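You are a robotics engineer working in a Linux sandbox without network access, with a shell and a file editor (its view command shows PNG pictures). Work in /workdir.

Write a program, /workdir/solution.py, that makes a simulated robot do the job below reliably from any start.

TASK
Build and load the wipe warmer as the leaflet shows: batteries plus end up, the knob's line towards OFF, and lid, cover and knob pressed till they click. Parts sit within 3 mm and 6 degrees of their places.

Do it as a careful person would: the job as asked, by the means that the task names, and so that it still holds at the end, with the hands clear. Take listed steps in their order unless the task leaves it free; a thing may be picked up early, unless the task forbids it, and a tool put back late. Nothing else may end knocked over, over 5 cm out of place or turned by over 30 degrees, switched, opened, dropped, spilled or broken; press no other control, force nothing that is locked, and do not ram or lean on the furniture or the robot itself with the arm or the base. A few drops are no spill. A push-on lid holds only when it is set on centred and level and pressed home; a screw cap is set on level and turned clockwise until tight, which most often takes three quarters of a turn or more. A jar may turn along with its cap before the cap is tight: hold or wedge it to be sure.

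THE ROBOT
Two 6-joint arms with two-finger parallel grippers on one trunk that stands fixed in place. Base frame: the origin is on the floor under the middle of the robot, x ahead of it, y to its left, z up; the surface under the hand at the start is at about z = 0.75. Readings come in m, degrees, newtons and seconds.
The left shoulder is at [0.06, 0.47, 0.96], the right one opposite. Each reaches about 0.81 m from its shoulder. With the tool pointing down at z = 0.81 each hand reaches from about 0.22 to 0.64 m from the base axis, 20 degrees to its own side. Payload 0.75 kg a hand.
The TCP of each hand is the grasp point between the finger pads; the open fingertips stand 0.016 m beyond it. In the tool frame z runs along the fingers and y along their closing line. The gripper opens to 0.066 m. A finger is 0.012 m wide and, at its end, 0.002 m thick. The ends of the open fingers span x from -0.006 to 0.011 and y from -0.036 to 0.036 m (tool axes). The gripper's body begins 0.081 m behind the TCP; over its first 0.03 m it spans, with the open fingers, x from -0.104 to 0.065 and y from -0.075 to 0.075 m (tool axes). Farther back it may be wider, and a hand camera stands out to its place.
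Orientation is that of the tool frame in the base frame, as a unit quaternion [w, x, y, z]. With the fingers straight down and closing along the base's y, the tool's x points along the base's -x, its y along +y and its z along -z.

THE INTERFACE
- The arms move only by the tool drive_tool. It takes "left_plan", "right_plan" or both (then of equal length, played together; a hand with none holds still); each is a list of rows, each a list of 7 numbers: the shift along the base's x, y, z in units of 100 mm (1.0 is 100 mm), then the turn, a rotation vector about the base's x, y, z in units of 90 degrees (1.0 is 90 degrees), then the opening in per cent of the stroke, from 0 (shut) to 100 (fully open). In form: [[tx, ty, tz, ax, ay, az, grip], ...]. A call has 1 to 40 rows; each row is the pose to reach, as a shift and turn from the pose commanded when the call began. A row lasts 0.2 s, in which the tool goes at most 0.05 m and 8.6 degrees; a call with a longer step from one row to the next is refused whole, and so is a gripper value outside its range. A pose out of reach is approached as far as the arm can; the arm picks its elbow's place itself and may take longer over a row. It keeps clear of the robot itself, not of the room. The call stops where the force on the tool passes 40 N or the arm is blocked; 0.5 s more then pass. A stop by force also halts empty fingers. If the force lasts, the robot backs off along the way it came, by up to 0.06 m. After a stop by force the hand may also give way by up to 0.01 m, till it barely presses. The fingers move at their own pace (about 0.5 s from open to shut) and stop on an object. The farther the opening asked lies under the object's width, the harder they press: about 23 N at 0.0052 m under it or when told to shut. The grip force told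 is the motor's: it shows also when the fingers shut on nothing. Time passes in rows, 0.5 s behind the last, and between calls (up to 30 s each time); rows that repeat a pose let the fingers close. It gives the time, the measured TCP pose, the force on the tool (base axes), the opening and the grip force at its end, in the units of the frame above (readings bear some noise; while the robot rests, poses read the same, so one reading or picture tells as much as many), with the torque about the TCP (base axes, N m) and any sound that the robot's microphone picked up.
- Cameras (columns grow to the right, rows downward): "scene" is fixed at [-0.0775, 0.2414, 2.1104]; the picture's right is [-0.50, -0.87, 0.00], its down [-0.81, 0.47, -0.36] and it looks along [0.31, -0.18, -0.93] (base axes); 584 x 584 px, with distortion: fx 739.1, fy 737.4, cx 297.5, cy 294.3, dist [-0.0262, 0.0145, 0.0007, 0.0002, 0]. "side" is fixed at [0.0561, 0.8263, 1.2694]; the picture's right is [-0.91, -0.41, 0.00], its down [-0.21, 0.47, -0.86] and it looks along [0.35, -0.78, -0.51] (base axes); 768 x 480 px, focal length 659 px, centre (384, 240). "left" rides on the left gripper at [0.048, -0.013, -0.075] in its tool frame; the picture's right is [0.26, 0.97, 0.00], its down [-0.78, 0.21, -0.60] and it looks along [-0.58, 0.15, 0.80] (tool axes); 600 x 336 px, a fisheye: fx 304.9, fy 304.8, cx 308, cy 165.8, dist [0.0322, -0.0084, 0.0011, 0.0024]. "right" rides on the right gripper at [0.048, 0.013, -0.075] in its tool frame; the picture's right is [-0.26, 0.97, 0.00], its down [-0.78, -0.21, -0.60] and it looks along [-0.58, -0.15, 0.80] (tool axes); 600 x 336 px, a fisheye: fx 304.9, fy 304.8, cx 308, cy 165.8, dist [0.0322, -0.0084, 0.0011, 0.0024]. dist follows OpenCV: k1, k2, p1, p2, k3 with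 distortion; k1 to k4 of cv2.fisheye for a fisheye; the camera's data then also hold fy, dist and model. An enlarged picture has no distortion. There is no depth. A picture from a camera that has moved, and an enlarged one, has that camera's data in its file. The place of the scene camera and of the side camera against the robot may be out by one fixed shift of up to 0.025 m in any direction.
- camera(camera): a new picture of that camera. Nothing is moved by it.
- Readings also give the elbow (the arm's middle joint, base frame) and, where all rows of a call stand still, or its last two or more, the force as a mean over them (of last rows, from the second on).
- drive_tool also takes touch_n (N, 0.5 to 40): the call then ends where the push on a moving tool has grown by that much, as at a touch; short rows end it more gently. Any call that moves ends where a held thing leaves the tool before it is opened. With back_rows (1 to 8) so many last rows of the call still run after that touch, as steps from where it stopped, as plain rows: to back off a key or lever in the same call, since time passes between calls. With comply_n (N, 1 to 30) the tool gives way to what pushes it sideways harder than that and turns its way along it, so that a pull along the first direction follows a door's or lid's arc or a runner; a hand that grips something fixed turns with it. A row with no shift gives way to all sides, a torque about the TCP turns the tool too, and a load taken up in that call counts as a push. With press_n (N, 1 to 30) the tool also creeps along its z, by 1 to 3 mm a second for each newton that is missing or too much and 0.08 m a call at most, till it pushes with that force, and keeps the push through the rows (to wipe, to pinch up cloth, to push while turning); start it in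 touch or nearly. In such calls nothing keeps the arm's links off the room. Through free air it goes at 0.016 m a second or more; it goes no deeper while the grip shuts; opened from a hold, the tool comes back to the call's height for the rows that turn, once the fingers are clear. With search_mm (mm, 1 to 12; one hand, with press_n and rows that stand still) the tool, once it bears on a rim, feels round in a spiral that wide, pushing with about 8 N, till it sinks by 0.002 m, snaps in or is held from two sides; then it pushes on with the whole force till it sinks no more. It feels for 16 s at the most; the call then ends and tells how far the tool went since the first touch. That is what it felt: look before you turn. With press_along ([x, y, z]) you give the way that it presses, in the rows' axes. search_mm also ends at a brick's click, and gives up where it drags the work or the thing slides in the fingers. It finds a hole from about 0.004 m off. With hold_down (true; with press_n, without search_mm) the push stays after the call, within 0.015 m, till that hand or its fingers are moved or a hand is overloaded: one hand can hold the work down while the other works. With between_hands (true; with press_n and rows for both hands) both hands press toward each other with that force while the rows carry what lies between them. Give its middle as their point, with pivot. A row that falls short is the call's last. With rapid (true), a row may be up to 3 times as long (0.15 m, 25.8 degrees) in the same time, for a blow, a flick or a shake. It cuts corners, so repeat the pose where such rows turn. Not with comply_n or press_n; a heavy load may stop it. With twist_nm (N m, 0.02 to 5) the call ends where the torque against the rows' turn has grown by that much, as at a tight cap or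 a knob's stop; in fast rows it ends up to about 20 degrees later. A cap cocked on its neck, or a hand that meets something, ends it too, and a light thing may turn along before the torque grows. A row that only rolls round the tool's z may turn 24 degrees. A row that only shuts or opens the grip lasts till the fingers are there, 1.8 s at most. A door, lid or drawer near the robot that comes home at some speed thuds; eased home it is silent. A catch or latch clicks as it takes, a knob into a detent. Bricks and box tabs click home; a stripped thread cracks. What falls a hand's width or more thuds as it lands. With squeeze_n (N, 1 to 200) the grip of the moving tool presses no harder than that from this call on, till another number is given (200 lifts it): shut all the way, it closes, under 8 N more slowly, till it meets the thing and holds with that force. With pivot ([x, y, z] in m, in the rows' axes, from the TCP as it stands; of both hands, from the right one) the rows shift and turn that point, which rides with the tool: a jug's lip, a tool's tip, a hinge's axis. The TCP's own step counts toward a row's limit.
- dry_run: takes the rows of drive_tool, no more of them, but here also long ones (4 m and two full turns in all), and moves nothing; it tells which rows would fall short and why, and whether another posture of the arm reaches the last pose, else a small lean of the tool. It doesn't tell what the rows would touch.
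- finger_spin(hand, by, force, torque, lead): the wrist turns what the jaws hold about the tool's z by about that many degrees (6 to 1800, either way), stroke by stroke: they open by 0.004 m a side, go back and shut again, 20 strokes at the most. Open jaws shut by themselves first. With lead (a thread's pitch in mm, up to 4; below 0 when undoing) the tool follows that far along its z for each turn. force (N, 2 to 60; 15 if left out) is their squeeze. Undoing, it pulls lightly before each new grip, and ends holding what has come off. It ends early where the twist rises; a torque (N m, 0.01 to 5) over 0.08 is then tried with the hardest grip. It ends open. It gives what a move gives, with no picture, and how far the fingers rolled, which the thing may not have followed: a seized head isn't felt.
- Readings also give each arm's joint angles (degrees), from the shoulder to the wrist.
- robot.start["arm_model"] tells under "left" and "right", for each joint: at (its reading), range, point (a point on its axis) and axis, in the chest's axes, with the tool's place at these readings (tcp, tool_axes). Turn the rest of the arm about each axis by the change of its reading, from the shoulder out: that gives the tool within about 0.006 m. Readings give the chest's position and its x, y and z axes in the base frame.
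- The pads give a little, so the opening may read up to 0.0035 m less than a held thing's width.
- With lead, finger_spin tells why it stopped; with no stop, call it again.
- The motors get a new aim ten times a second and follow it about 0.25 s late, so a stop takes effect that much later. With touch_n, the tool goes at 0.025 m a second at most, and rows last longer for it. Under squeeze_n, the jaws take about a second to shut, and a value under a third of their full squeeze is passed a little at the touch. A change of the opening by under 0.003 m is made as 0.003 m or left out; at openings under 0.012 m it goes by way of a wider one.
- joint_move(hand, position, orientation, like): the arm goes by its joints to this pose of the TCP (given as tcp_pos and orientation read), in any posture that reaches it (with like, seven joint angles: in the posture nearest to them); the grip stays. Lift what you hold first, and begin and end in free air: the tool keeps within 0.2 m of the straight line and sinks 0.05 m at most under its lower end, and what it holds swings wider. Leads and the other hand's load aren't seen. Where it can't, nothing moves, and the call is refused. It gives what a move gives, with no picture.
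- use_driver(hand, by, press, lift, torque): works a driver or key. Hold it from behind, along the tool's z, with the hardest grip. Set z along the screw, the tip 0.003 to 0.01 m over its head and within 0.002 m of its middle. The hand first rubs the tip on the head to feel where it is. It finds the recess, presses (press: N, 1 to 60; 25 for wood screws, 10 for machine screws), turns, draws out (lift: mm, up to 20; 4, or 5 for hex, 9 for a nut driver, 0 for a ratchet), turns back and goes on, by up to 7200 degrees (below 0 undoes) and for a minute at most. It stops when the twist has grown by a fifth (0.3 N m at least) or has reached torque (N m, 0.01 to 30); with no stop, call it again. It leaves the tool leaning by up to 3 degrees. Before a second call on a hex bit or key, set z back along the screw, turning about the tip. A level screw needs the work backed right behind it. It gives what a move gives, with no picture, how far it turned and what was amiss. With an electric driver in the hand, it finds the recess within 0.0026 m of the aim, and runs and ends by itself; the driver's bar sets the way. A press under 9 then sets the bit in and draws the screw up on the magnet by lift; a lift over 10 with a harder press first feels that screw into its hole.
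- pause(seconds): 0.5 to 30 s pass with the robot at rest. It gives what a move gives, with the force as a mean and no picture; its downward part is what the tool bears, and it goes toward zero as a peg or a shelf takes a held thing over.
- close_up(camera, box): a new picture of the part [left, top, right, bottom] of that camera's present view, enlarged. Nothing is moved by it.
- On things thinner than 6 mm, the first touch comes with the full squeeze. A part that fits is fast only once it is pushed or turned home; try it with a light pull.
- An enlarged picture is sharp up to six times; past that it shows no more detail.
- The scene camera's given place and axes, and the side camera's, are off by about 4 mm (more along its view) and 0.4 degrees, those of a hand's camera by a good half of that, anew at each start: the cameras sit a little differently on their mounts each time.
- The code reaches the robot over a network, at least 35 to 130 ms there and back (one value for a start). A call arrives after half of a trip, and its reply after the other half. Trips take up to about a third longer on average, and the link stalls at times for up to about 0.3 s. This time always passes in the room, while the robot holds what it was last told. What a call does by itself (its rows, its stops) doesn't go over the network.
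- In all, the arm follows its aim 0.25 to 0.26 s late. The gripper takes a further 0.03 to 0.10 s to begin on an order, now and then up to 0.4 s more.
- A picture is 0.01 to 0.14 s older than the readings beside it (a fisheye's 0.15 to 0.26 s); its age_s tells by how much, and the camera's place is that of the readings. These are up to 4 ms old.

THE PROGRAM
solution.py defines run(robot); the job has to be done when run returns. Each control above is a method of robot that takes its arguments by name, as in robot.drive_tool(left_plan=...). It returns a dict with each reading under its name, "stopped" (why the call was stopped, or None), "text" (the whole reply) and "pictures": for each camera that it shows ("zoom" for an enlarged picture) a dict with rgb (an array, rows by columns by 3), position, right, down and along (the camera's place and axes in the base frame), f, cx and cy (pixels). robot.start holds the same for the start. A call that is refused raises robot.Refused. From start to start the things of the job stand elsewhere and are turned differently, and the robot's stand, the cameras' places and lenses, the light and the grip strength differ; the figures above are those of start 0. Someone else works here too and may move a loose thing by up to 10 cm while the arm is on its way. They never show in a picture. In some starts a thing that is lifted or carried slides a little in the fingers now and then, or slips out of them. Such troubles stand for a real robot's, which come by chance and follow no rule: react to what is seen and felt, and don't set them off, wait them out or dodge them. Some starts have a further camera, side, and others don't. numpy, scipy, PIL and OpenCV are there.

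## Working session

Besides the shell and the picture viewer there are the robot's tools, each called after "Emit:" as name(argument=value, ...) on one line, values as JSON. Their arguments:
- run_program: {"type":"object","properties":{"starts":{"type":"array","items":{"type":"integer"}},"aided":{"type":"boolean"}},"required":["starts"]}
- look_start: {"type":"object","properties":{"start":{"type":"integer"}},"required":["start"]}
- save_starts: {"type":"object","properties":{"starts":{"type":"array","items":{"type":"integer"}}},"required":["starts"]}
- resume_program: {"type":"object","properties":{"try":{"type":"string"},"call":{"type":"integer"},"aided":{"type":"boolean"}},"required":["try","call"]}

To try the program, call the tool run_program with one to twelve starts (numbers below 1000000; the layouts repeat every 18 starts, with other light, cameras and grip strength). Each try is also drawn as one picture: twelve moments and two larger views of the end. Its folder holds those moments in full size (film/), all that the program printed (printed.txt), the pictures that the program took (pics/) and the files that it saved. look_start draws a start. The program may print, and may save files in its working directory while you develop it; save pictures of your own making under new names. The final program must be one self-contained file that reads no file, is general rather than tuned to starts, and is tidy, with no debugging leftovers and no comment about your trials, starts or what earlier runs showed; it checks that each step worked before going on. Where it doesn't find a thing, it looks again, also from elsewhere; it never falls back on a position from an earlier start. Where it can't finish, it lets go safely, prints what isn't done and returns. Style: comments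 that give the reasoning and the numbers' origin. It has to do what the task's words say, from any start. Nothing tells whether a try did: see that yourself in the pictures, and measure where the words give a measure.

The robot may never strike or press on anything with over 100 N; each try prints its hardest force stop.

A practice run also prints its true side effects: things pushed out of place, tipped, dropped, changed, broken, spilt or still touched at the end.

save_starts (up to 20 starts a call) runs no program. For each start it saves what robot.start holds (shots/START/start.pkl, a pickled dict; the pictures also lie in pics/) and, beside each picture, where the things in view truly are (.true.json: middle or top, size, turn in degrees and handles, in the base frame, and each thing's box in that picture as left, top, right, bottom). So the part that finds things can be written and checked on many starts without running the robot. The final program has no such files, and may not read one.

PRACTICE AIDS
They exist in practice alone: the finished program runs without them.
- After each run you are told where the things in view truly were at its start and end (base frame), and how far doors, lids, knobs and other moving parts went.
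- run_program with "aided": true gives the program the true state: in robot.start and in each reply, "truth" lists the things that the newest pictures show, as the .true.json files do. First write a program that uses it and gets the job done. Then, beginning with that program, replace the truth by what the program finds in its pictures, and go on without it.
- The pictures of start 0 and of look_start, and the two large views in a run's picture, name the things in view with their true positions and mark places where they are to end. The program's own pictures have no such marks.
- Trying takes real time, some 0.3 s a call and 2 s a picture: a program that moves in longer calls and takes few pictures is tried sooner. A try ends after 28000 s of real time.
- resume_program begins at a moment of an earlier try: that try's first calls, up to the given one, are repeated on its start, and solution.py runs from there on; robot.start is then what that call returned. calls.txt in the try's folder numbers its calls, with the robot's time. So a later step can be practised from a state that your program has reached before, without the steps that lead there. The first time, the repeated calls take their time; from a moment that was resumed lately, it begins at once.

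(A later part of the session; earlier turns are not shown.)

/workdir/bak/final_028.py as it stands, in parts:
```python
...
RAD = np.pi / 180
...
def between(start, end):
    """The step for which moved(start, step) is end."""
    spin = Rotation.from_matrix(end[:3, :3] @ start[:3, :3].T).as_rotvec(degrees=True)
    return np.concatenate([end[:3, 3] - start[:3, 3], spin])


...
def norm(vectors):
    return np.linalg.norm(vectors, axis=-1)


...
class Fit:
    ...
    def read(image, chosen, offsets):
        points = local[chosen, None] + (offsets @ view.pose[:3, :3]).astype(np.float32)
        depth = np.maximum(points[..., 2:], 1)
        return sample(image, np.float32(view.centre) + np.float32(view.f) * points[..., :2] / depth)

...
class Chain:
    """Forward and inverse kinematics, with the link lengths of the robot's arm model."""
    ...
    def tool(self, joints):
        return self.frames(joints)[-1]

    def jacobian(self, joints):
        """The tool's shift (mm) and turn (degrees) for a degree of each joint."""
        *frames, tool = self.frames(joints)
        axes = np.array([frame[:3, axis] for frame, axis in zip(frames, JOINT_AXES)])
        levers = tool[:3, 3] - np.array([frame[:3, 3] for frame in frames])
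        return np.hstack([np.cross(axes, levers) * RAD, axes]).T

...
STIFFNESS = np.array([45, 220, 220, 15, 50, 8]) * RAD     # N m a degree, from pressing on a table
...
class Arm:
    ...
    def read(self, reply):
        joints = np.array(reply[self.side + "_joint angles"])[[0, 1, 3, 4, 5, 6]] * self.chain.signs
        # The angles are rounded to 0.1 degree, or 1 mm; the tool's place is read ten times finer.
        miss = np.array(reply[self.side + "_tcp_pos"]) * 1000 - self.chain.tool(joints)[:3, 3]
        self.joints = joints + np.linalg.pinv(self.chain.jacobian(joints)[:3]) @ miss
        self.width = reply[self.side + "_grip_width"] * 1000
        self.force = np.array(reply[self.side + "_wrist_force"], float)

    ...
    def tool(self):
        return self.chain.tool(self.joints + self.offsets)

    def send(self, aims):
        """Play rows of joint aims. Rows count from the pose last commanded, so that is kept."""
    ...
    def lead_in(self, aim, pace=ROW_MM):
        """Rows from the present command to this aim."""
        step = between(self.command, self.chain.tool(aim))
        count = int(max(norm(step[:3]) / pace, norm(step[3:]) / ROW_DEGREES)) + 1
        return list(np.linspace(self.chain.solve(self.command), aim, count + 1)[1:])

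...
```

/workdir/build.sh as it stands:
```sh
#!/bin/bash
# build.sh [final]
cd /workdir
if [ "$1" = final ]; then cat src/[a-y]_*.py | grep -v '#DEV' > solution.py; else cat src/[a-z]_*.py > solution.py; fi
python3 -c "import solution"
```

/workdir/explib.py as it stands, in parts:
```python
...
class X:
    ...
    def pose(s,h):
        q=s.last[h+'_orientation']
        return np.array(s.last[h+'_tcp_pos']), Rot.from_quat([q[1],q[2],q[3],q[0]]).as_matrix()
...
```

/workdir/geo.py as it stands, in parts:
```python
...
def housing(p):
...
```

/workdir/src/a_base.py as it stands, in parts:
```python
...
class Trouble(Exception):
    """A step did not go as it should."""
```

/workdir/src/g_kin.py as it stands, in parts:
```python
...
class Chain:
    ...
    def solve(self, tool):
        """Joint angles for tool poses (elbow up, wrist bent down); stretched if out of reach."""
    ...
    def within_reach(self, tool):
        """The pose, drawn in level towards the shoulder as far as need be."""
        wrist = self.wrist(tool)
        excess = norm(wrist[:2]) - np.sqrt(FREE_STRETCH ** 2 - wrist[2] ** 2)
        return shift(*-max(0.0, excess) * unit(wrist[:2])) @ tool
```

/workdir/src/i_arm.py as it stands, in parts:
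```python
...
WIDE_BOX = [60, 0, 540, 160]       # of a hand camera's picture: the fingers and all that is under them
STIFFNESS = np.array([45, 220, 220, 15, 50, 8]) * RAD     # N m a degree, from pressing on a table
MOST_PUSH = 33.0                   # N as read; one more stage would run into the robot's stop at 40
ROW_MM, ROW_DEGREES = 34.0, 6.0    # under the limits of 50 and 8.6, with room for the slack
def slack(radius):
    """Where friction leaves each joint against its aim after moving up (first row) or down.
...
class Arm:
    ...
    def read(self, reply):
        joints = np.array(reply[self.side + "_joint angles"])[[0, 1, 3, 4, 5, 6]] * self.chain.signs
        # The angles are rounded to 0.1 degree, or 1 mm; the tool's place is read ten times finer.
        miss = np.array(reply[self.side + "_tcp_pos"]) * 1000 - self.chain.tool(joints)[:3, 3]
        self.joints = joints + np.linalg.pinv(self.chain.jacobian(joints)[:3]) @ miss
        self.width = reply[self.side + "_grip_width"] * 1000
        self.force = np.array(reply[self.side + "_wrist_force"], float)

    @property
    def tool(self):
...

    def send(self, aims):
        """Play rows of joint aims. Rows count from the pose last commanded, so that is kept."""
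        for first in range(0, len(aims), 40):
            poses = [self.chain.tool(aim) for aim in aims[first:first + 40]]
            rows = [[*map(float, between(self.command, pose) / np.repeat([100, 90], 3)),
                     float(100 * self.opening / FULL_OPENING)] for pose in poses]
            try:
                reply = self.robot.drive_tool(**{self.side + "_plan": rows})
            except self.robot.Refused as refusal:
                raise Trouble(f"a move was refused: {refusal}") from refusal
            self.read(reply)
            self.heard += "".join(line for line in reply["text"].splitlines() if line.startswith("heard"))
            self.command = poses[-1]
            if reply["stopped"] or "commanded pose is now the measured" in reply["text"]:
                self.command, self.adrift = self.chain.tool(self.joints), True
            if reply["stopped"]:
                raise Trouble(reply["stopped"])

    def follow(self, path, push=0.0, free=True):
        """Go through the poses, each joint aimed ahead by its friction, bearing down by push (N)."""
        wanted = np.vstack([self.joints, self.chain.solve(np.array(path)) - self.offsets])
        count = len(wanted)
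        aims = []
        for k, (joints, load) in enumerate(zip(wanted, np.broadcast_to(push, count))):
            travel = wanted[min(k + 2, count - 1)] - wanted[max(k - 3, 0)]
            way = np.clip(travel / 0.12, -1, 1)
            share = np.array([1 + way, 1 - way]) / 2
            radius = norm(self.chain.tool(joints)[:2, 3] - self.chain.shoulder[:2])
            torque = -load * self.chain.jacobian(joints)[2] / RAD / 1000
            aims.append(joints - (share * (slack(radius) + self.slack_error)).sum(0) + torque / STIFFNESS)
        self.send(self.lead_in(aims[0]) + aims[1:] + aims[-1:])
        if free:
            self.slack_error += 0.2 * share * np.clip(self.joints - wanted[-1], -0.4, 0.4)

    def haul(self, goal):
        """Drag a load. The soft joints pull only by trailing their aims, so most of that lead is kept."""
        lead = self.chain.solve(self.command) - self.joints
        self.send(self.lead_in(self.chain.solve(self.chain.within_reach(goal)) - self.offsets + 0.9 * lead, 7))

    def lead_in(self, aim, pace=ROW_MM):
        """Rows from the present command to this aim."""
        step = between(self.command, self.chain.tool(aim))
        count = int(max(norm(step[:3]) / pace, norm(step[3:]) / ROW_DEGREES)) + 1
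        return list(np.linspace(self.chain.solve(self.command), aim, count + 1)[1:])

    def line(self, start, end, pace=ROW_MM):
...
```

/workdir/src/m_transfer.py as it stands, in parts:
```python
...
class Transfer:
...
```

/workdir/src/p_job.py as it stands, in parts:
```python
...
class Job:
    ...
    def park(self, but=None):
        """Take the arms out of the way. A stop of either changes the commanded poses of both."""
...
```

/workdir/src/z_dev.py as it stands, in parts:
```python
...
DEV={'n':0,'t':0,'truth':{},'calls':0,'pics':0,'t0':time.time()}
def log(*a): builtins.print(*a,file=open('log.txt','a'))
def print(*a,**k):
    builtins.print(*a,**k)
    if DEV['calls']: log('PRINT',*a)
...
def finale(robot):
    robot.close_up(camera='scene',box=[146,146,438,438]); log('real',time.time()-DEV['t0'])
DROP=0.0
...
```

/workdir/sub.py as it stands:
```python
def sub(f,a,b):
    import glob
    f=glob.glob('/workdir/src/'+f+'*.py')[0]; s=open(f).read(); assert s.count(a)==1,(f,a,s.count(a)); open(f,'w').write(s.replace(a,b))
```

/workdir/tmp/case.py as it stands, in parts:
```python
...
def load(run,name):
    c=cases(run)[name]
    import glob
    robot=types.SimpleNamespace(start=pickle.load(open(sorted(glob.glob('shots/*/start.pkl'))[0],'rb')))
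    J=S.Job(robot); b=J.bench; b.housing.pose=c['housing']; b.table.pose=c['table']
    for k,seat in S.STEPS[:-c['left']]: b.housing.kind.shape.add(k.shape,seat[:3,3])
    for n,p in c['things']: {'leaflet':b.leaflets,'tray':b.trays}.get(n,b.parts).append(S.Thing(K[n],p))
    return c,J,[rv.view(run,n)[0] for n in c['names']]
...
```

View /workdir/tmp/s5234.png

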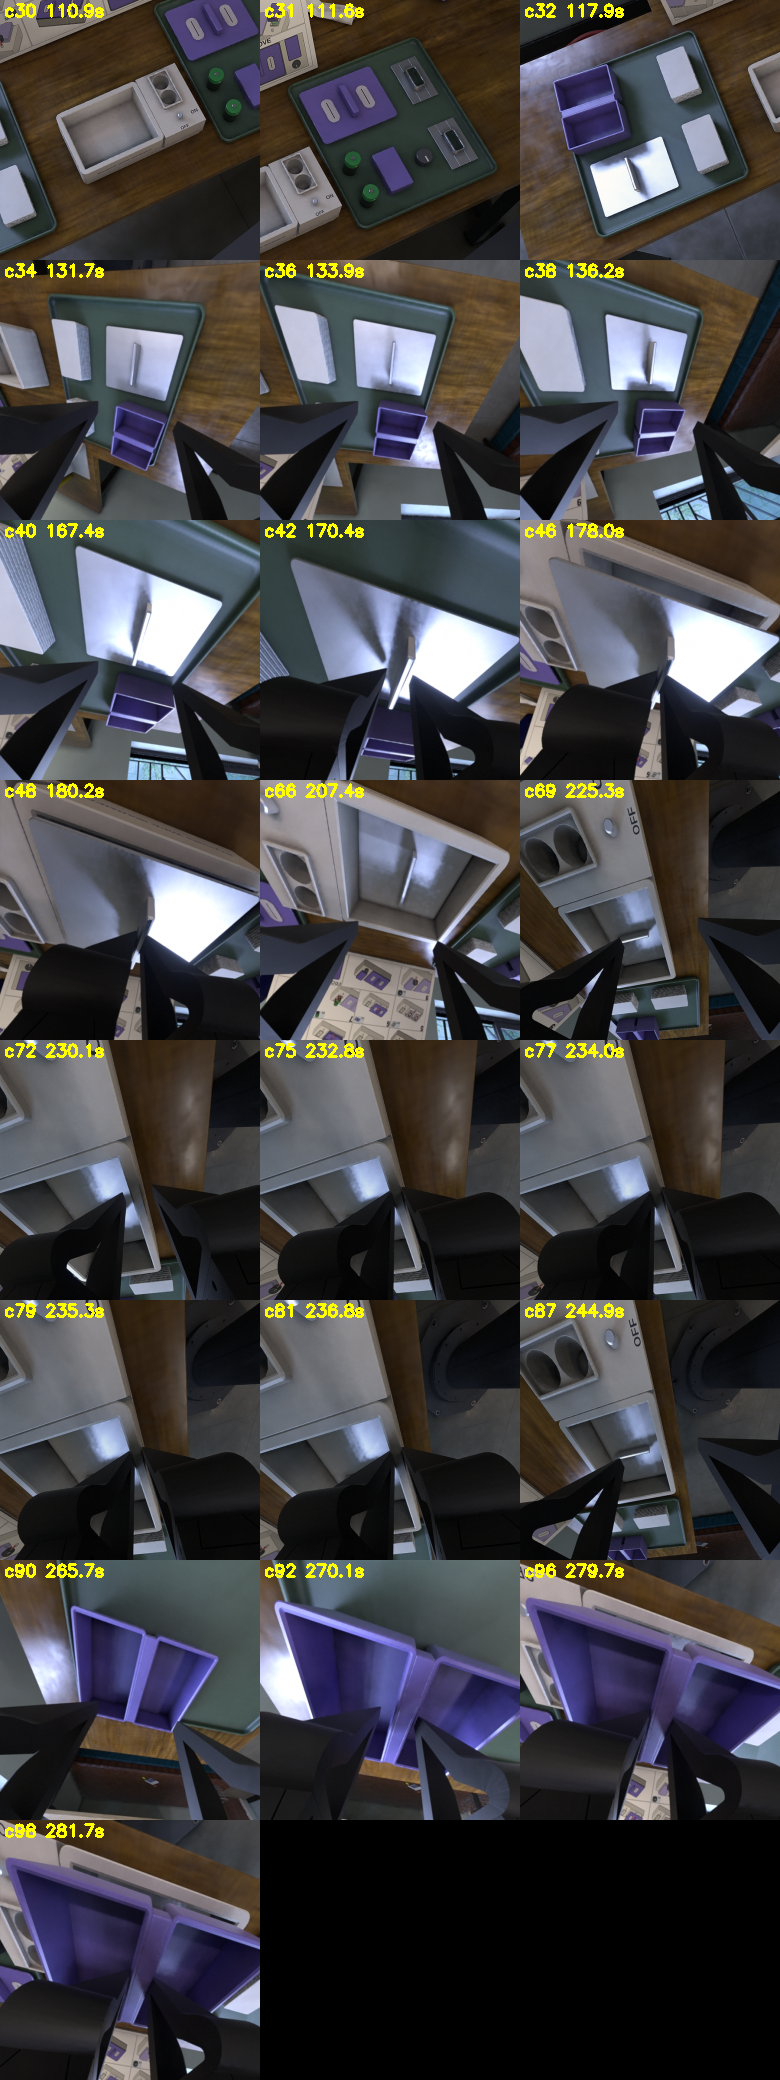

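```bash
cd /workdir; cat > solution.py <<'E'
import time
def show(tag, r):
    print(tag, r.get('stopped'), r['t'], r['left_tcp_pos'], r['left_wrist_force'], [l for l in r['text'].splitlines() if 'stop' in l])
def run(robot):
    time.sleep(2)
    show('still', robot.drive_tool(left_plan=[[0,0,0,0,0,0,0]]*2))
    show('down', robot.drive_tool(left_plan=[[0,0,-.1,0,0,0,0]]*2))
    for k in range(12):
        r=robot.drive_tool(left_plan=[[-.0755,-.0656,0,0,0,0,0]])
        r2=robot.pause(seconds=3)
        show(k+1, r2)
        if r['stopped'] or r2['stopped']: print(r['stopped']); break
E
python3 - <<'E'
import re,glob,numpy as np
rows=[]
for f in sorted(glob.glob('runs/0*/log.txt')):
    if int(f[5:8])<14: continue
    cur=None
    for l in open(f):
        if '== slide' in l: cur=[f[5:-8],' '.join(l.split()[4:])[:75],[]]; rows.append(cur)
        if ' haul ' in l and cur:
            v=[np.array(x.split(),float) for x in re.findall(r'\[([^\]]*)\]',l)]
            if len(v)==4: cur[2].append((v[2],v[3],v[1]))
print(len(rows))
out=[]
for n,d,h in rows:
    if h:
        k=int(np.argmax([abs(x[1][0]) for x in h])); out.append((abs(h[k][1][0]),n,d,len(h),h[k][0],h[-1][2]))
for o in sorted(out,key=lambda o:-o[0])[:14]: print(*o)
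print(np.round(sorted(o[0] for o in out),1))
E
```

```text
71
7.4 015_start72 left [75. 19.2 65.6] 15.00 [-40. -40. 0. 0. 0. -10.] 5 [18.7  4.1  8. ] [-22.2 -20.4   2. ]
6.8 015_start76 right [ -2.9 -52.3 53. ] 0.00 [-20. -70. 0. 0. 0. -10.] 20 [ 14.2 -13.4   7.1] [ 7.  -5.   1.9]
6.8 023_start126 left [75. 19.2 65.6] 15.00 [-40. -40. 0. 0. 0. -10.] 6 [15.8  5.4  7.5] [ 1.7 -3.2  1.1]
6.0 023_start128 left [75. 20. 65.5] 0.00 [-20. -50. 0. 0. 0. 135.] 35 [9.2 9.1 5.1] [27.5 19.6  1.9]
5.8 014_start56 left [75. 20. 65.5] 0.00 [-10. -40. 0. 0. 0. 135.] 43 [ -5.  -12.5   3.7] [ -1.2 -10.6  -1. ]
5.8 015_start84 right [ -2.9 -52.3 53. ] 0.00 [-40. -40. 0. 0. 0. -10.] 8 [  8.5 -13.2   9.3] [-3.   2.5  2.8]
5.8 025_start144 left [75. 19.2 65.6] 15.00 [-40. -40. 0. 0. 0. -10.] 6 [16.6  1.3  3.5] [ 2.6 -4.7  0.1]
5.7 025_start148 right [ -2.9 -52.3 53. ] 0.00 [-30. -20. 0. 0. 0. -10.] 7 [  8.2 -10.8   6.7] [ 1.6 -0.4  2.7]
5.5 015_start89 left [-73.1 52.3 53. ] 0.00 [ -70. -110. 0. 0. 0. -5.] 11 [-1.4 18.8  9.9] [ 0.6  3.2 -0.6]
5.5 023_start131 right [75. 20. 65.5] 0.00 [-110. 10. 0. 0. 0. -30.] 14 [ 3.9 -9.5  3.2] [-9.   0.1  0.3]
5.5 025_start146 left [75. 20. 65.5] 0.00 [-20. -50. 0. 0. 0. 135.] 31 [11.2  6.9  3.9] [ 9.4 -1.1 -1.4]
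5.4 022_start120 left [-2.9 52.3 53. ] 0.00 [-50. -50. 0. 0. 0. 0.] 5 [ 6.9 12.1 11.8] [-6.1 -1.1 -4.2]
5.3 025_start149 right [75. 20.8 65.6] 15.00 [-110. 10. 0. 0. 0. -30.] 14 [ 7.2 -5.9  2.4] [-14.1   4.    0.6]
5.2 014_start62 left [75. 20. 65.5] 0.00 [ 0. -90. 0. 0. 0. 100.] 34 [ 6.6 12.9  2.5] [-3.5 -7.3 -1.5]
[1.1 1.4 2.1 2.4 2.4 2.5 2.8 2.9 3.  3.1 3.2 3.2 3.3 3.5 3.6 3.6 3.7 3.8
 3.8 3.8 3.8 3.9 3.9 3.9 3.9 3.9 3.9 4.  4.  4.  4.  4.  4.1 4.1 4.3 4.4
 4.5 4.5 4.5 4.6 4.6 4.6 4.6 4.7 4.7 4.8 4.8 5.  5.  5.2 5.2 5.2 5.3 5.4
 5.5 5.5 5.5 5.7 5.8 5.8 5.8 6.  6.8 6.8 7.4]
```

Emit:
resume_program(try="029_start162", call=193)

```text
start 162: the program ran to its end; ended at 530 s after 26 calls; force stops 0; side effects: warmer housing is still touched; picture: runs/037_start162/film.png
truly, at the start (base frame, m): warmer housing middle [0.378, 0.006, 0.788], turned 6.0 degrees; heater plate middle [0.353, 0.368, 0.767], turned -93.0 degrees; twin tub middle [0.473, 0.359, 0.776], turned 89.0 degrees; wipe stack middle [0.345, 0.236, 0.769], turned -93.0 degrees; press plate middle [0.288, -0.33, 0.761], turned -98.0 degrees; wipe stack middle [0.485, 0.228, 0.769], turned -93.0 degrees; press plate middle [0.426, -0.35, 0.761], turned -98.0 degrees; battery middle [0.281, -0.139, 0.779], turned -98.0 degrees; battery middle [0.345, -0.148, 0.779], turned -98.0 degrees; warmer lid middle [0.448, -0.216, 0.77], turned -98.0 degrees; battery cover middle [0.301, -0.204, 0.764], turned -98.0 degrees; heat knob middle [0.292, -0.267, 0.763], turned -98.0 degrees; parts tray middle [0.37, -0.253, 0.757], turned -98.0 degrees; parts tray middle [0.42, 0.314, 0.757], turned -93.0 degrees; wipe warmer leaflet middle [0.658, -0.01, 0.883], turned -94.0 degrees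; wet wipe middle [0.659, -0.288, 0.759], its own corners [[0.671, -0.269, 0.756], [0.707, -0.249, 0.753], [0.607, -0.331, 0.772], [0.615, -0.344, 0.75]], 27% lying open
truly, at the end (base frame, m): warmer housing middle [0.329, -0.05, 0.788], turned -8.0 degrees; twin tub middle [0.292, -0.044, 0.784], turned -8.0 degrees; wipe stack middle [0.326, -0.048, 0.781], turned 172.0 degrees; press plate middle [0.326, -0.049, 0.803], turned -8.0 degrees; wipe stack middle [0.257, -0.039, 0.781], turned 172.0 degrees; press plate middle [0.258, -0.039, 0.803], turned -8.0 degrees; battery middle [0.281, -0.139, 0.779], turned -98.0 degrees; battery middle [0.345, -0.148, 0.779], turned -98.0 degrees; warmer lid middle [0.448, -0.216, 0.77], turned -98.0 degrees; battery cover middle [0.301, -0.204, 0.764], turned -98.0 degrees; heat knob middle [0.292, -0.267, 0.763], turned -98.0 degrees; parts tray middle [0.37, -0.253, 0.757], turned -98.0 degrees; wipe warmer leaflet middle [0.658, -0.01, 0.883], turned -94.0 degrees; parts tray middle [0.42, 0.314, 0.757], turned -93.0 degrees; wet wipe middle [0.659, -0.288, 0.759], its own corners [[0.671, -0.269, 0.756], [0.707, -0.249, 0.753], [0.607, -0.331, 0.772], [0.615, -0.344, 0.75]], 27% lying open; yellow bottle middle [0.794, 0.047, 0.827], turned -91.0 degrees
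truly, parts that move: yellow bottle lid turns from 0 (shut) to 150 (open) degrees: -0 at the start, -0 to -0 on the way, -0 at the end
still None 476.8 [0.4359, 0.0031, 0.8264] [-0.5, -0.4, 2.2] []
down None 477.8 [0.4361, 0.003, 0.8263] [-0.6, 2.0, 12.6] []
1 None 482.1 [0.4361, 0.003, 0.8262] [1.5, 2.6, 10.8] []
2 None 486.5 [0.436, 0.0028, 0.8263] [1.7, 7.2, 11.7] []
3 None 490.8 [0.4361, 0.0027, 0.8264] [-1.6, 11.9, 11.3] []
4 None 495.1 [0.4361, 0.0025, 0.8266] [-2.4, 15.8, 11.6] []
5 None 499.4 [0.4359, 0.0021, 0.8267] [-2.9, 19.4, 9.8] []
6 None 503.8 [0.4361, 0.0018, 0.8268] [0.1, 19.8, 11.5] []
7 None 508.3 [0.4317, -0.0072, 0.8268] [0.0, 20.7, 8.7] []
8 None 512.6 [0.4318, -0.0076, 0.8269] [-0.2, 22.8, 9.7] []
9 None 516.9 [0.42, -0.0238, 0.8271] [5.2, 13.7, 7.5] []
10 None 521.3 [0.42, -0.024, 0.8272] [3.2, 20.1, 8.0] []
11 None 525.6 [0.4052, -0.0397, 0.8271] [4.0, 12.5, 5.5] []
12 None 529.9 [0.4054, -0.0399, 0.8272] [3.2, 19.7, 7.9] []
```

```bash
cd /workdir; python3 - <<'E'
src=open('bak/final_028.py').read()
src=src[:src.index('def run(robot)')]+'''
import time
np.set_printoptions(precision=1,suppress=True,linewidth=200)
def run(robot):
    time.sleep(2)
    r=robot.drive_tool(left_plan=[[0,0,0,0,0,0,0]]*2)
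    st=dict(robot.start); st.update(r)
    a=Arm.__new__(Arm); a.robot=robot; a.side='left'; a.chain=Chain(st,'left'); a.opening=0; a.heard=''; a.offsets=np.zeros(6)
    a.read(r); a.command=a.chain.tool(a.joints); q0=a.joints.copy()
    down=-24*a.chain.jacobian(q0)[2]/RAD/1000/STIFFNESS
    for b in (0,3,5,6,6.4,6.8,7.2,7.6,8,8.4,8.8,9.2,9.6,10,10.5,11,12):
        aim=a.joints+down-np.array([b,1.3,.5,0,0,0])
        a.send(a.lead_in(aim,10)); lead=aim-a.joints; gap=between(a.chain.tool(a.joints),a.command); f=a.force
        r=robot.pause(seconds=3); print(b,lead,round(norm(gap[:3])),round(norm(gap[3:]),1),f,r['left_wrist_torque'],r['left_tcp_pos'],r['stopped']); a.read(r)
        if r['stopped']: break
'''
open('solution.py','w').write(src)
E
grep haul runs/015_start76/log.txt | cut -c1-150 | head -20
```

```text
c171 388s haul 6 [436.9 -67. ] 6.78 [ 2.1 -16.7 0.9] 1.09 10.90 [10.6 12.9 1.9] [-1.4 -1.1 1. -0.7 1.1 -0.7]
c173 391s haul 5 [433.8 -93.4] 10.29 [ 15.2 -10.3 -2.7] 0.20 10.90 [ 1.8 11.4 4.4] [-2.9 -0.9 0.8 -1.4 0.5 -0.2]
c175 394s haul 4 [ 440.7 -110.7] 9.97 [ 18.3 -13. -2.3] -0.07 10.90 [-2.1 12.8 6.7] [-4.7 -0.9 0.6 -2.1 -0.3 0.1]
c177 396s haul 4 [ 440.8 -111. ] 10.02 [ 18.2 -12.7 -2.4] -0.24 10.90 [-13.9 10.2 6.7] [-6.4 -0.6 0.1 -2.7 -0.7 0.5]
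c181 399s haul 4 [ 462.9 -131.4] 7.74 [-3.9 7.7 -0.1] -0.85 10.90 [-7.8 9.6 6.5] [-4.9 -0.4 -0.3 -2.2 -0.1 0.7]
c183 402s haul 3 [ 467.6 -147.3] -0.57 [-28.6 23.6 3.2] -0.18 10.90 [9.4 9.8 2.8] [-0.9 -0.9 0.7 -0.8 0.8 1. ]
c185 404s haul 3 [ 464.6 -148.7] -1.53 [-25.6 25. 4.2] 0.46 10.90 [15.1 2.6 1.6] [ 2.4 -1. 0.9 1. 1.3 -0.3]
c187 407s haul 3 [ 456.6 -146.2] -2.59 [-17.6 22.5 5.2] 3.10 11.30 [14.2 -4.4 4.2] [ 4.7 -0.8 0.7 1.9 0.6 -0.8]
c189 409s haul 3 [ 456.4 -146.4] -2.56 [-17.4 22.7 5.2] 5.52 12.10 [ 14.2 -13.4 7.1] [ 6.8 -0.6 0.5 2.7 -0. -1.5]
c193 412s haul 3 [ 432.5 -113.8] 1.31 [ 6.5 -9.9 1.3] 8.40 12.50 [ 9.9 -6. 7. ] [ 4.6 -0.5 0.2 2. 0.4 -1.1]
c195 414s haul 2 [ 432.5 -113.6] 1.44 [ 6.5 -20.1 1.2] 11.02 13.30 [11.8 4.7 4. ] [ 1.8 -0.8 0.8 0.8 1. -1.3]
c197 417s haul 2 [ 431.7 -114.8] 1.55 [ 7.3 -18.9 1.1] 13.50 13.70 [11.2 13.9 -0.3] [-0.5 -0.9 1. -0.5 1.6 -1.3]
c199 419s haul 2 [ 424.6 -136. ] 13.10 [ 14.4 2.3 -10.5] 2.89 11.30 [4.8 7.1 4.9] [-0.6 -0.6 0.6 -0.8 0.6 -1.3]
c201 427s haul 1 [ 421.7 -143.8] 6.62 [-2.7 10.1 -9. ] -3.75 11.70 [11. 4.7 3.2] [ 0.7 -0.8 1. 0.4 0.5 1.8]
c203 429s haul 1 [ 421.5 -143.5] 6.48 [-2.5 9.8 -8.8] -13.09 14.00 [13.3 0.7 4.1] [ 1.9 -0.9 1.1 1.5 0.5 1.7]
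c205 431s haul 1 [ 418.9 -142.4] 4.40 [ 0.1 8.7 -6.8] -20.04 16.00 [13.2 -2.1 4.8] [ 2.7 -0.8 1. 1.7 0.3 2.1]
c207 433s haul 1 [ 411.7 -128.7] -3.54 [ 7.3 -5. 1.2] -18.24 15.20 [ 5.4 -1.4 7.4] [ 1.2 -0.6 0.5 0.8 -0.1 1.7]
c209 435s haul 1 [ 412. -128.5] -4.21 [ 7. -5.2 1.9] -16.36 14.80 [-1.9 -0.7 8.5] [-0.1 -0.4 -0.1 -0.1 -0.4 0.8]
c211 437s haul 1 [ 411.7 -128.6] -4.04 [ 7.3 -5.1 1.7] -14.06 14.00 [-6.6 -1. 7.7] [-1.3 -0.1 -0.6 -0.7 -0.6 0.6]
c213 439s haul 1 [ 412. -128.7] -4.22 [ 7. -5. 1.9] -11.69 13.70 [-11.2 0.3 8.4] [-2.3 0.1 -1.1 -1.4 -0.7 0.2]
```

Emit:
resume_program(try="029_start162", call=192)

```text
start 162: the program crashed; ended at 502 s after 12 calls; force stops 0; side effects: warmer housing is still touched; picture: runs/038_start162/film.png
truly, at the start (base frame, m): warmer housing middle [0.378, 0.006, 0.788], turned 6.0 degrees; heater plate middle [0.353, 0.368, 0.767], turned -93.0 degrees; twin tub middle [0.473, 0.359, 0.776], turned 89.0 degrees; wipe stack middle [0.345, 0.236, 0.769], turned -93.0 degrees; press plate middle [0.288, -0.33, 0.761], turned -98.0 degrees; wipe stack middle [0.485, 0.228, 0.769], turned -93.0 degrees; press plate middle [0.426, -0.35, 0.761], turned -98.0 degrees; battery middle [0.281, -0.139, 0.779], turned -98.0 degrees; battery middle [0.345, -0.148, 0.779], turned -98.0 degrees; warmer lid middle [0.448, -0.216, 0.77], turned -98.0 degrees; battery cover middle [0.301, -0.204, 0.764], turned -98.0 degrees; heat knob middle [0.292, -0.267, 0.763], turned -98.0 degrees; parts tray middle [0.37, -0.253, 0.757], turned -98.0 degrees; parts tray middle [0.42, 0.314, 0.757], turned -93.0 degrees; wipe warmer leaflet middle [0.658, -0.01, 0.883], turned -94.0 degrees; wet wipe middle [0.659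, -0.288, 0.759], its own corners [[0.671, -0.269, 0.756], [0.707, -0.249, 0.753], [0.607, -0.331, 0.772], [0.615, -0.344, 0.75]], 27% lying open
truly, at the end (base frame, m): warmer housing middle [0.359, -0.012, 0.788], turned -6.0 degrees; twin tub middle [0.322, -0.008, 0.784], turned -6.0 degrees; wipe stack middle [0.356, -0.01, 0.781], turned 174.0 degrees; press plate middle [0.356, -0.011, 0.803], turned -6.0 degrees; wipe stack middle [0.287, -0.004, 0.781], turned 174.0 degrees; press plate middle [0.288, -0.004, 0.803], turned -6.0 degrees; battery middle [0.281, -0.139, 0.779], turned -98.0 degrees; battery middle [0.345, -0.148, 0.779], turned -98.0 degrees; warmer lid middle [0.448, -0.216, 0.77], turned -98.0 degrees; battery cover middle [0.301, -0.204, 0.764], turned -98.0 degrees; heat knob middle [0.292, -0.267, 0.763], turned -98.0 degrees; wipe warmer leaflet middle [0.658, -0.01, 0.883], turned -94.0 degrees; parts tray middle [0.37, -0.253, 0.757], turned -98.0 degrees; parts tray middle [0.42, 0.314, 0.757], turned -93.0 degrees; wet wipe middle [0.659, -0.288, 0.759], its own corners [[0.671, -0.269, 0.756], [0.707, -0.249, 0.753], [0.607, -0.331, 0.772], [0.615, -0.344, 0.75]], 27% lying open; yellow bottle middle [0.794, 0.047, 0.827], turned -91.0 degrees
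truly, parts that move: yellow bottle lid turns from 0 (shut) to 150 (open) degrees: -0 at the start, -0 to -0 on the way, -0 at the end
0 [ 0.1  2.6  1.3  1.6  1.  -0.1] 39 5.1 [ 3.1 -6.1 16.6] [-0.18, 0.75, 0.03] [0.436, 0.0037, 0.8264] None
3 [-2.6  2.6  1.4  0.8  1.1  0.4] 46 6.0 [12.5 -8.3 15.9] [-0.06, 0.8, 0.38] [0.4359, 0.0032, 0.8268] None
5 [-4.4  2.6  1.4  0.2  1.   0.6] 60 7.2 [13.5 -5.7 16.1] [0.02, 0.83, 0.62] [0.4357, 0.0026, 0.8276] None
6 [-5.3  2.6  1.5 -0.2  0.9  0.5] 68 7.6 [14.  -0.9 16.9] [-0.07, 0.78, 0.66] [0.4354, 0.0018, 0.8285] None
6.4 [-5.5  2.5  1.5 -0.7  1.   0.1] 71 7.4 [14.1 -0.5 15.9] [-0.04, 0.41, 0.28] [0.4352, 0.0006, 0.8296] None
Traceback (most recent call last):
  File "solution.py", line 2096, in run
    a.send(a.lead_in(aim,10)); lead=aim-a.joints; gap=between(a.chain.tool(a.joints),a.command); f=a.force
    ~~~~~~^^^^^^^^^^^^^^^^^^^
  File "solution.py", line 985, in send
    raise Trouble(reply["stopped"])
<run_path>.Trouble: stopped in row 1 (left hand): the held thing left the tool; the commanded pose is now the measured one
```

```bash
cd /workdir
python3 - <<'E'
from sub import sub
sub('i_','''STIFFNESS = np.array([45, 220, 220, 15, 50, 8]) * RAD     # N m a degree, from pressing on a table
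''','''STIFFNESS = np.array([80, 220, 220, 15, 50, 8]) * RAD     # N m a degree, from pressing on a table
MOST_LEAD = 6.6                    # degrees; an arm with a joint 7 or more behind its aim counts as blocked
''')
sub('i_','''        self.force = np.array(reply[self.side + "_wrist_force"], float)
''','''        self.force = np.array(reply[self.side + "_wrist_force"], float)
        self.torque = np.array(reply[self.side + "_wrist_torque"], float)
''')
sub('i_','''    def send(self, aims):
''','''    def felt_aim(self):
        """The joints' aims as far as they can be felt: the base joint bears no weight, so its torque tells its lead."""
        torque = self.chain.jacobian(self.joints)[:, 0] @ np.append(self.force / RAD / 1000, self.torque)
        return self.joints - np.eye(6)[0] * torque / STIFFNESS[0]

    def bearing(self, joints, push):
        """The joints' lead that makes the tool bear down by push (N)."""
        return -push * self.chain.jacobian(joints)[2] / RAD / 1000 / STIFFNESS

    def send(self, aims):
''')
sub('i_','''            self.command = poses[-1]
            if reply["stopped"] or "commanded pose is now the measured" in reply["text"]:
                self.command, self.adrift = self.chain.tool(self.joints), True
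            if reply["stopped"]:
                raise Trouble(reply["stopped"])
''','''            self.command, stopped = poses[-1], reply["stopped"]
            DEV.setdefault('felt', []).append((self.chain.solve(self.command) - self.felt_aim())[0])  #DEV
            # A stop that falls between two calls is not told, yet it changes the commanded pose.
            if not stopped and abs(self.chain.solve(self.command) - self.felt_aim())[0] > 0.6 * MOST_LEAD:
                stopped = f"the {self.side} arm has given up its aim"
            if stopped or "commanded pose is now the measured" in reply["text"]:
                self.command, self.adrift = self.chain.tool(self.felt_aim()), True
            if stopped:
                raise Trouble(stopped)
''')
sub('i_','''            torque = -load * self.chain.jacobian(joints)[2] / RAD / 1000
            aims.append(joints - (share * (slack(radius) + self.slack_error)).sum(0) + torque / STIFFNESS)
''','''            aims.append(joints - (share * (slack(radius) + self.slack_error)).sum(0) + self.bearing(joints, load))
''')
sub('i_','''        """Drag a load. The soft joints pull only by trailing their aims, so most of that lead is kept."""
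        lead = self.chain.solve(self.command) - self.joints
        self.send(self.lead_in(self.chain.solve(self.chain.within_reach(goal)) - self.offsets + 0.9 * lead, 7))
''','''        """Drag a load. The soft joints pull only by trailing their aims, so most of that lead is kept.

        Sideways the arm gives 15 N at most, about what the loaded housing takes. So it
        never bears down, and the harder it pulls that way, the more it lifts.
        """
        lead = self.chain.solve(self.command) - self.joints
        lead += self.bearing(self.joints, -self.force[2] - abs(lead[0]))
        lead = 0.9 * lead + self.chain.solve(self.chain.within_reach(goal)) - self.offsets - self.joints
        self.send(self.lead_in(self.joints + lead * min(1.0, MOST_LEAD / np.abs(lead).max()), 7))
''')
s=open('src/z_dev.py').read()
s=s.replace("log('real',time.time()-DEV['t0'])","log('real',time.time()-DEV['t0'],'felt',np.sort(np.abs(DEV['felt']))[-6:],np.median(np.abs(DEV['felt'])).round(2))")
s+='''SKIP=6
if SKIP:
    _init=Job.__init__
    def init(job,robot):
        robot.start=dict(robot.start); robot.start.update(robot.pause(seconds=0.5))
        robot.start['pictures']={c:robot.camera(camera=c)['pictures'][c] for c in ('scene','left','right')}
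        _init(job,robot)
        for kind,seat in STEPS[:SKIP]: job.bench.housing.kind.shape.add(kind.shape,seat[:3,3],0.4)
        job.steps=STEPS[SKIP:]; job.park()
    Job.__init__=init
    def approach(tr):
        finale(tr.arm.robot); raise SystemExit
    Transfer.approach=approach
    _run=run
    def run(robot):
        try: _run(robot)
        except SystemExit: pass
'''
open('src/z_dev.py','w').write(s)
E
./build.sh; python3 -c "import ast;ast.parse(open('/workdir/solution.py').read())"
```

```text
(no output)
```

Emit:
resume_program(try="029_start162", call=176)

```text
start 162: the program ran to its end; ended at 599 s after 57 calls; force stops 0; side effects: none; picture: runs/039_start162/film.png
truly, at the start (base frame, m): warmer housing middle [0.378, 0.006, 0.788], turned 6.0 degrees; heater plate middle [0.353, 0.368, 0.767], turned -93.0 degrees; twin tub middle [0.473, 0.359, 0.776], turned 89.0 degrees; wipe stack middle [0.345, 0.236, 0.769], turned -93.0 degrees; press plate middle [0.288, -0.33, 0.761], turned -98.0 degrees; wipe stack middle [0.485, 0.228, 0.769], turned -93.0 degrees; press plate middle [0.426, -0.35, 0.761], turned -98.0 degrees; battery middle [0.281, -0.139, 0.779], turned -98.0 degrees; battery middle [0.345, -0.148, 0.779], turned -98.0 degrees; warmer lid middle [0.448, -0.216, 0.77], turned -98.0 degrees; battery cover middle [0.301, -0.204, 0.764], turned -98.0 degrees; heat knob middle [0.292, -0.267, 0.763], turned -98.0 degrees; parts tray middle [0.37, -0.253, 0.757], turned -98.0 degrees; parts tray middle [0.42, 0.314, 0.757], turned -93.0 degrees; wipe warmer leaflet middle [0.658, -0.01, 0.883], turned -94.0 degrees; wet wipe middle [0.659, -0.288, 0.759], its own corners [[0.671, -0.269, 0.756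], [0.707, -0.249, 0.753], [0.607, -0.331, 0.772], [0.615, -0.344, 0.75]], 27% lying open
truly, at the end (base frame, m): warmer housing middle [0.331, -0.037, 0.788], turned -6.0 degrees; heater plate middle [0.293, -0.033, 0.771], turned 175.0 degrees; twin tub middle [0.293, -0.032, 0.784], turned -5.0 degrees; wipe stack middle [0.328, -0.035, 0.781], turned 174.0 degrees; press plate middle [0.328, -0.036, 0.803], turned -5.0 degrees; wipe stack middle [0.258, -0.029, 0.781], turned 175.0 degrees; press plate middle [0.26, -0.029, 0.803], turned -5.0 degrees; battery middle [0.281, -0.139, 0.779], turned -98.0 degrees; battery middle [0.345, -0.148, 0.779], turned -98.0 degrees; warmer lid middle [0.448, -0.216, 0.77], turned -98.0 degrees; battery cover middle [0.301, -0.204, 0.764], turned -98.0 degrees; heat knob middle [0.292, -0.267, 0.763], turned -98.0 degrees
truly, parts that move: yellow bottle lid turns from 0 (shut) to 150 (open) degrees: -0 at the start, -0 to -0 on the way, -0 at the end
```

```bash
cd /workdir; grep -h -E "haul|slide|=====|real|PRINT|!!" $(ls -d runs/*start162 | tail -1)/log.txt | cut -c1-160
```

```text
c32 546s == slide left [75. 19.2 65.6] 15.00 [-40. -40. 0. 0. 0. -10.]
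c39 571s haul 3 [384.6 2.8] 4.42 [-20.5 -17.6 -8.4] -2.61 36.20 [-8.5 14.7 5. ] [-2. -0.3 -1.1 -0.4 -0.8 1. ]
c43 575s haul 3 [367.8 -14.9] -5.31 [-3.7 0.1 1.3] -1.39 35.80 [-1.2 7.5 -5.9] [-1.9 -1.3 -1.4 -1. 0.3 0.4]
c45 578s haul 1 [367.9 -14.9] -5.16 [-23.9 -19.9 1.2] 0.90 35.80 [ 5.3 8. -0.4] [-4.1 -0.6 -0.9 -1.5 0.9 -0.8]
c47 580s haul 1 [368. -15.2] -5.08 [-23.9 -19.6 1.1] 4.00 36.40 [14.3 4.4 3.2] [-6.1 -1.4 -0.5 -2.4 0.7 -1. ]
c49 581s haul 1 [336.9 -37.5] -5.92 [7.2 2.7 1.9] 4.35 36.00 [11.8 -3.4 -1.8] [-3.2 -2.5 -0.1 -1.6 -0.1 -0.9]
c55 589s ===== lid right 0.08 0.00 12
real 463.58597707748413 felt [0.4 0.5 0.5 0.6 0.6 0.7] 0.26
```

```bash
cd /workdir; cat >> src/z_dev.py <<'E'
    _haul=Arm.haul; HAULS=[0]
    def haul(arm,goal):
        HAULS[0]+=1
        if HAULS[0]==5:
            keep=arm.command; arm.send(arm.lead_in(arm.joints,10)); arm.command=keep; log('PRINT injected silent reset')
        _haul(arm,goal)
    Arm.haul=haul
E
./build.sh
```

```text
(no output)
```

Emit:
resume_program(try="029_start162", call=176)

```text
start 162: the program ran to its end; ended at 645 s after 64 calls; force stops 0; side effects: none; picture: runs/040_start162/film.png
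truly, at the start (base frame, m): warmer housing middle [0.378, 0.006, 0.788], turned 6.0 degrees; heater plate middle [0.353, 0.368, 0.767], turned -93.0 degrees; twin tub middle [0.473, 0.359, 0.776], turned 89.0 degrees; wipe stack middle [0.345, 0.236, 0.769], turned -93.0 degrees; press plate middle [0.288, -0.33, 0.761], turned -98.0 degrees; wipe stack middle [0.485, 0.228, 0.769], turned -93.0 degrees; press plate middle [0.426, -0.35, 0.761], turned -98.0 degrees; battery middle [0.281, -0.139, 0.779], turned -98.0 degrees; battery middle [0.345, -0.148, 0.779], turned -98.0 degrees; warmer lid middle [0.448, -0.216, 0.77], turned -98.0 degrees; battery cover middle [0.301, -0.204, 0.764], turned -98.0 degrees; heat knob middle [0.292, -0.267, 0.763], turned -98.0 degrees; parts tray middle [0.37, -0.253, 0.757], turned -98.0 degrees; parts tray middle [0.42, 0.314, 0.757], turned -93.0 degrees; wipe warmer leaflet middle [0.658, -0.01, 0.883], turned -94.0 degrees; wet wipe middle [0.659, -0.288, 0.759], its own corners [[0.671, -0.269, 0.756], [0.707, -0.249, 0.753], [0.607, -0.331, 0.772], [0.615, -0.344, 0.75]], 27% lying open
truly, at the end (base frame, m): warmer housing middle [0.358, -0.014, 0.788], turned -6.0 degrees; twin tub middle [0.32, -0.009, 0.784], turned -6.0 degrees; wipe stack middle [0.355, -0.012, 0.781], turned 174.0 degrees; press plate middle [0.355, -0.013, 0.803], turned -6.0 degrees; wipe stack middle [0.285, -0.005, 0.781], turned 174.0 degrees; press plate middle [0.287, -0.005, 0.803], turned -6.0 degrees; battery middle [0.281, -0.139, 0.779], turned -98.0 degrees; battery middle [0.345, -0.148, 0.779], turned -98.0 degrees; warmer lid middle [0.448, -0.216, 0.77], turned -98.0 degrees; battery cover middle [0.301, -0.204,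 0.764], turned -98.0 degrees; heat knob middle [0.292, -0.267, 0.763], turned -98.0 degrees; parts tray middle [0.37, -0.253, 0.757], turned -98.0 degrees; wet wipe middle [0.659, -0.288, 0.759], its own corners [[0.671, -0.269, 0.756], [0.707, -0.249, 0.753], [0.607, -0.331, 0.772], [0.615, -0.344, 0.75]], 27% lying open; navy bottle lid middle [0.77, -0.374, 0.922], turned to -0.0 degrees (shut 0.0, open 150.0); navy bottle lid middle [0.795, -0.246, 0.922], turned to -0.0 degrees (shut 0.0, open 150.0); wipe warmer leaflet middle [0.658, -0.01, 0.883], turned -94.0 degrees
truly, parts that move: yellow bottle lid turns from 0 (shut) to 150 (open) degrees: -0 at the start, -0 to -0 on the way, -0 at the end; navy bottle lid turns from 0 (shut) to 150 (open) degrees: -0 at the start, -0 to -0 on the way, -0 at the end; navy bottle lid turns from 0 (shut) to 150 (open) degrees: -0 at the start, -0 to -0 on the way, -0 at the end; navy bottle lid turns from 0 (shut) to 150 (open) degrees: -0 at the start, -0 to -0 on the way, -0 at the end
Lid, attempt 1: the left arm has given up its aim
```

```bash
cd /workdir; grep -h -E "haul|slide|=====|real|PRINT|!!" $(ls -d runs/*start162 | tail -1)/log.txt | cut -c1-160
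```

```text
c32 550s == slide left [75. 19.2 65.6] 15.00 [-40. -40. 0. 0. 0. -10.]
c39 574s haul 3 [384.6 2.5] 4.10 [-20.7 -17.3 -8.1] -2.20 36.20 [-10.4 14.9 5.3] [-2.1 -0.3 -1. -0.5 -0.8 1.2]
c41 577s haul 3 [365.8 -15.5] -5.72 [-1.9 0.7 1.7] -1.00 35.80 [-2.6 7.5 -4.6] [-1.8 -1.3 -1.6 -0.9 0.4 0.3]
c43 579s haul 1 [364.3 -15.2] -5.71 [-20.4 -19.5 1.7] 0.87 35.80 [3.6 9.3 0.4] [-3.9 -0.8 -1. -1.1 0.3 -1.8]
c45 581s haul 1 [364.1 -15.7] -5.58 [-20.1 -19.1 1.6] 4.27 36.80 [11.5 8.1 2.4] [-5.7 -1.7 -0.6 -2.1 -0.4 -1.7]
PRINT injected silent reset
PRINT Lid, attempt 1: the left arm has given up its aim
c63 627s ===== lid right 0.09 0.00 12
real 255.26343250274658 felt [0.6 0.6 0.7 0.7 1.3 5.8] 0.23
```

```bash
cd /workdir; sed -i 's/^SKIP=6/SKIP=0/' src/z_dev.py; ./build.sh
```

```text
(no output)
```

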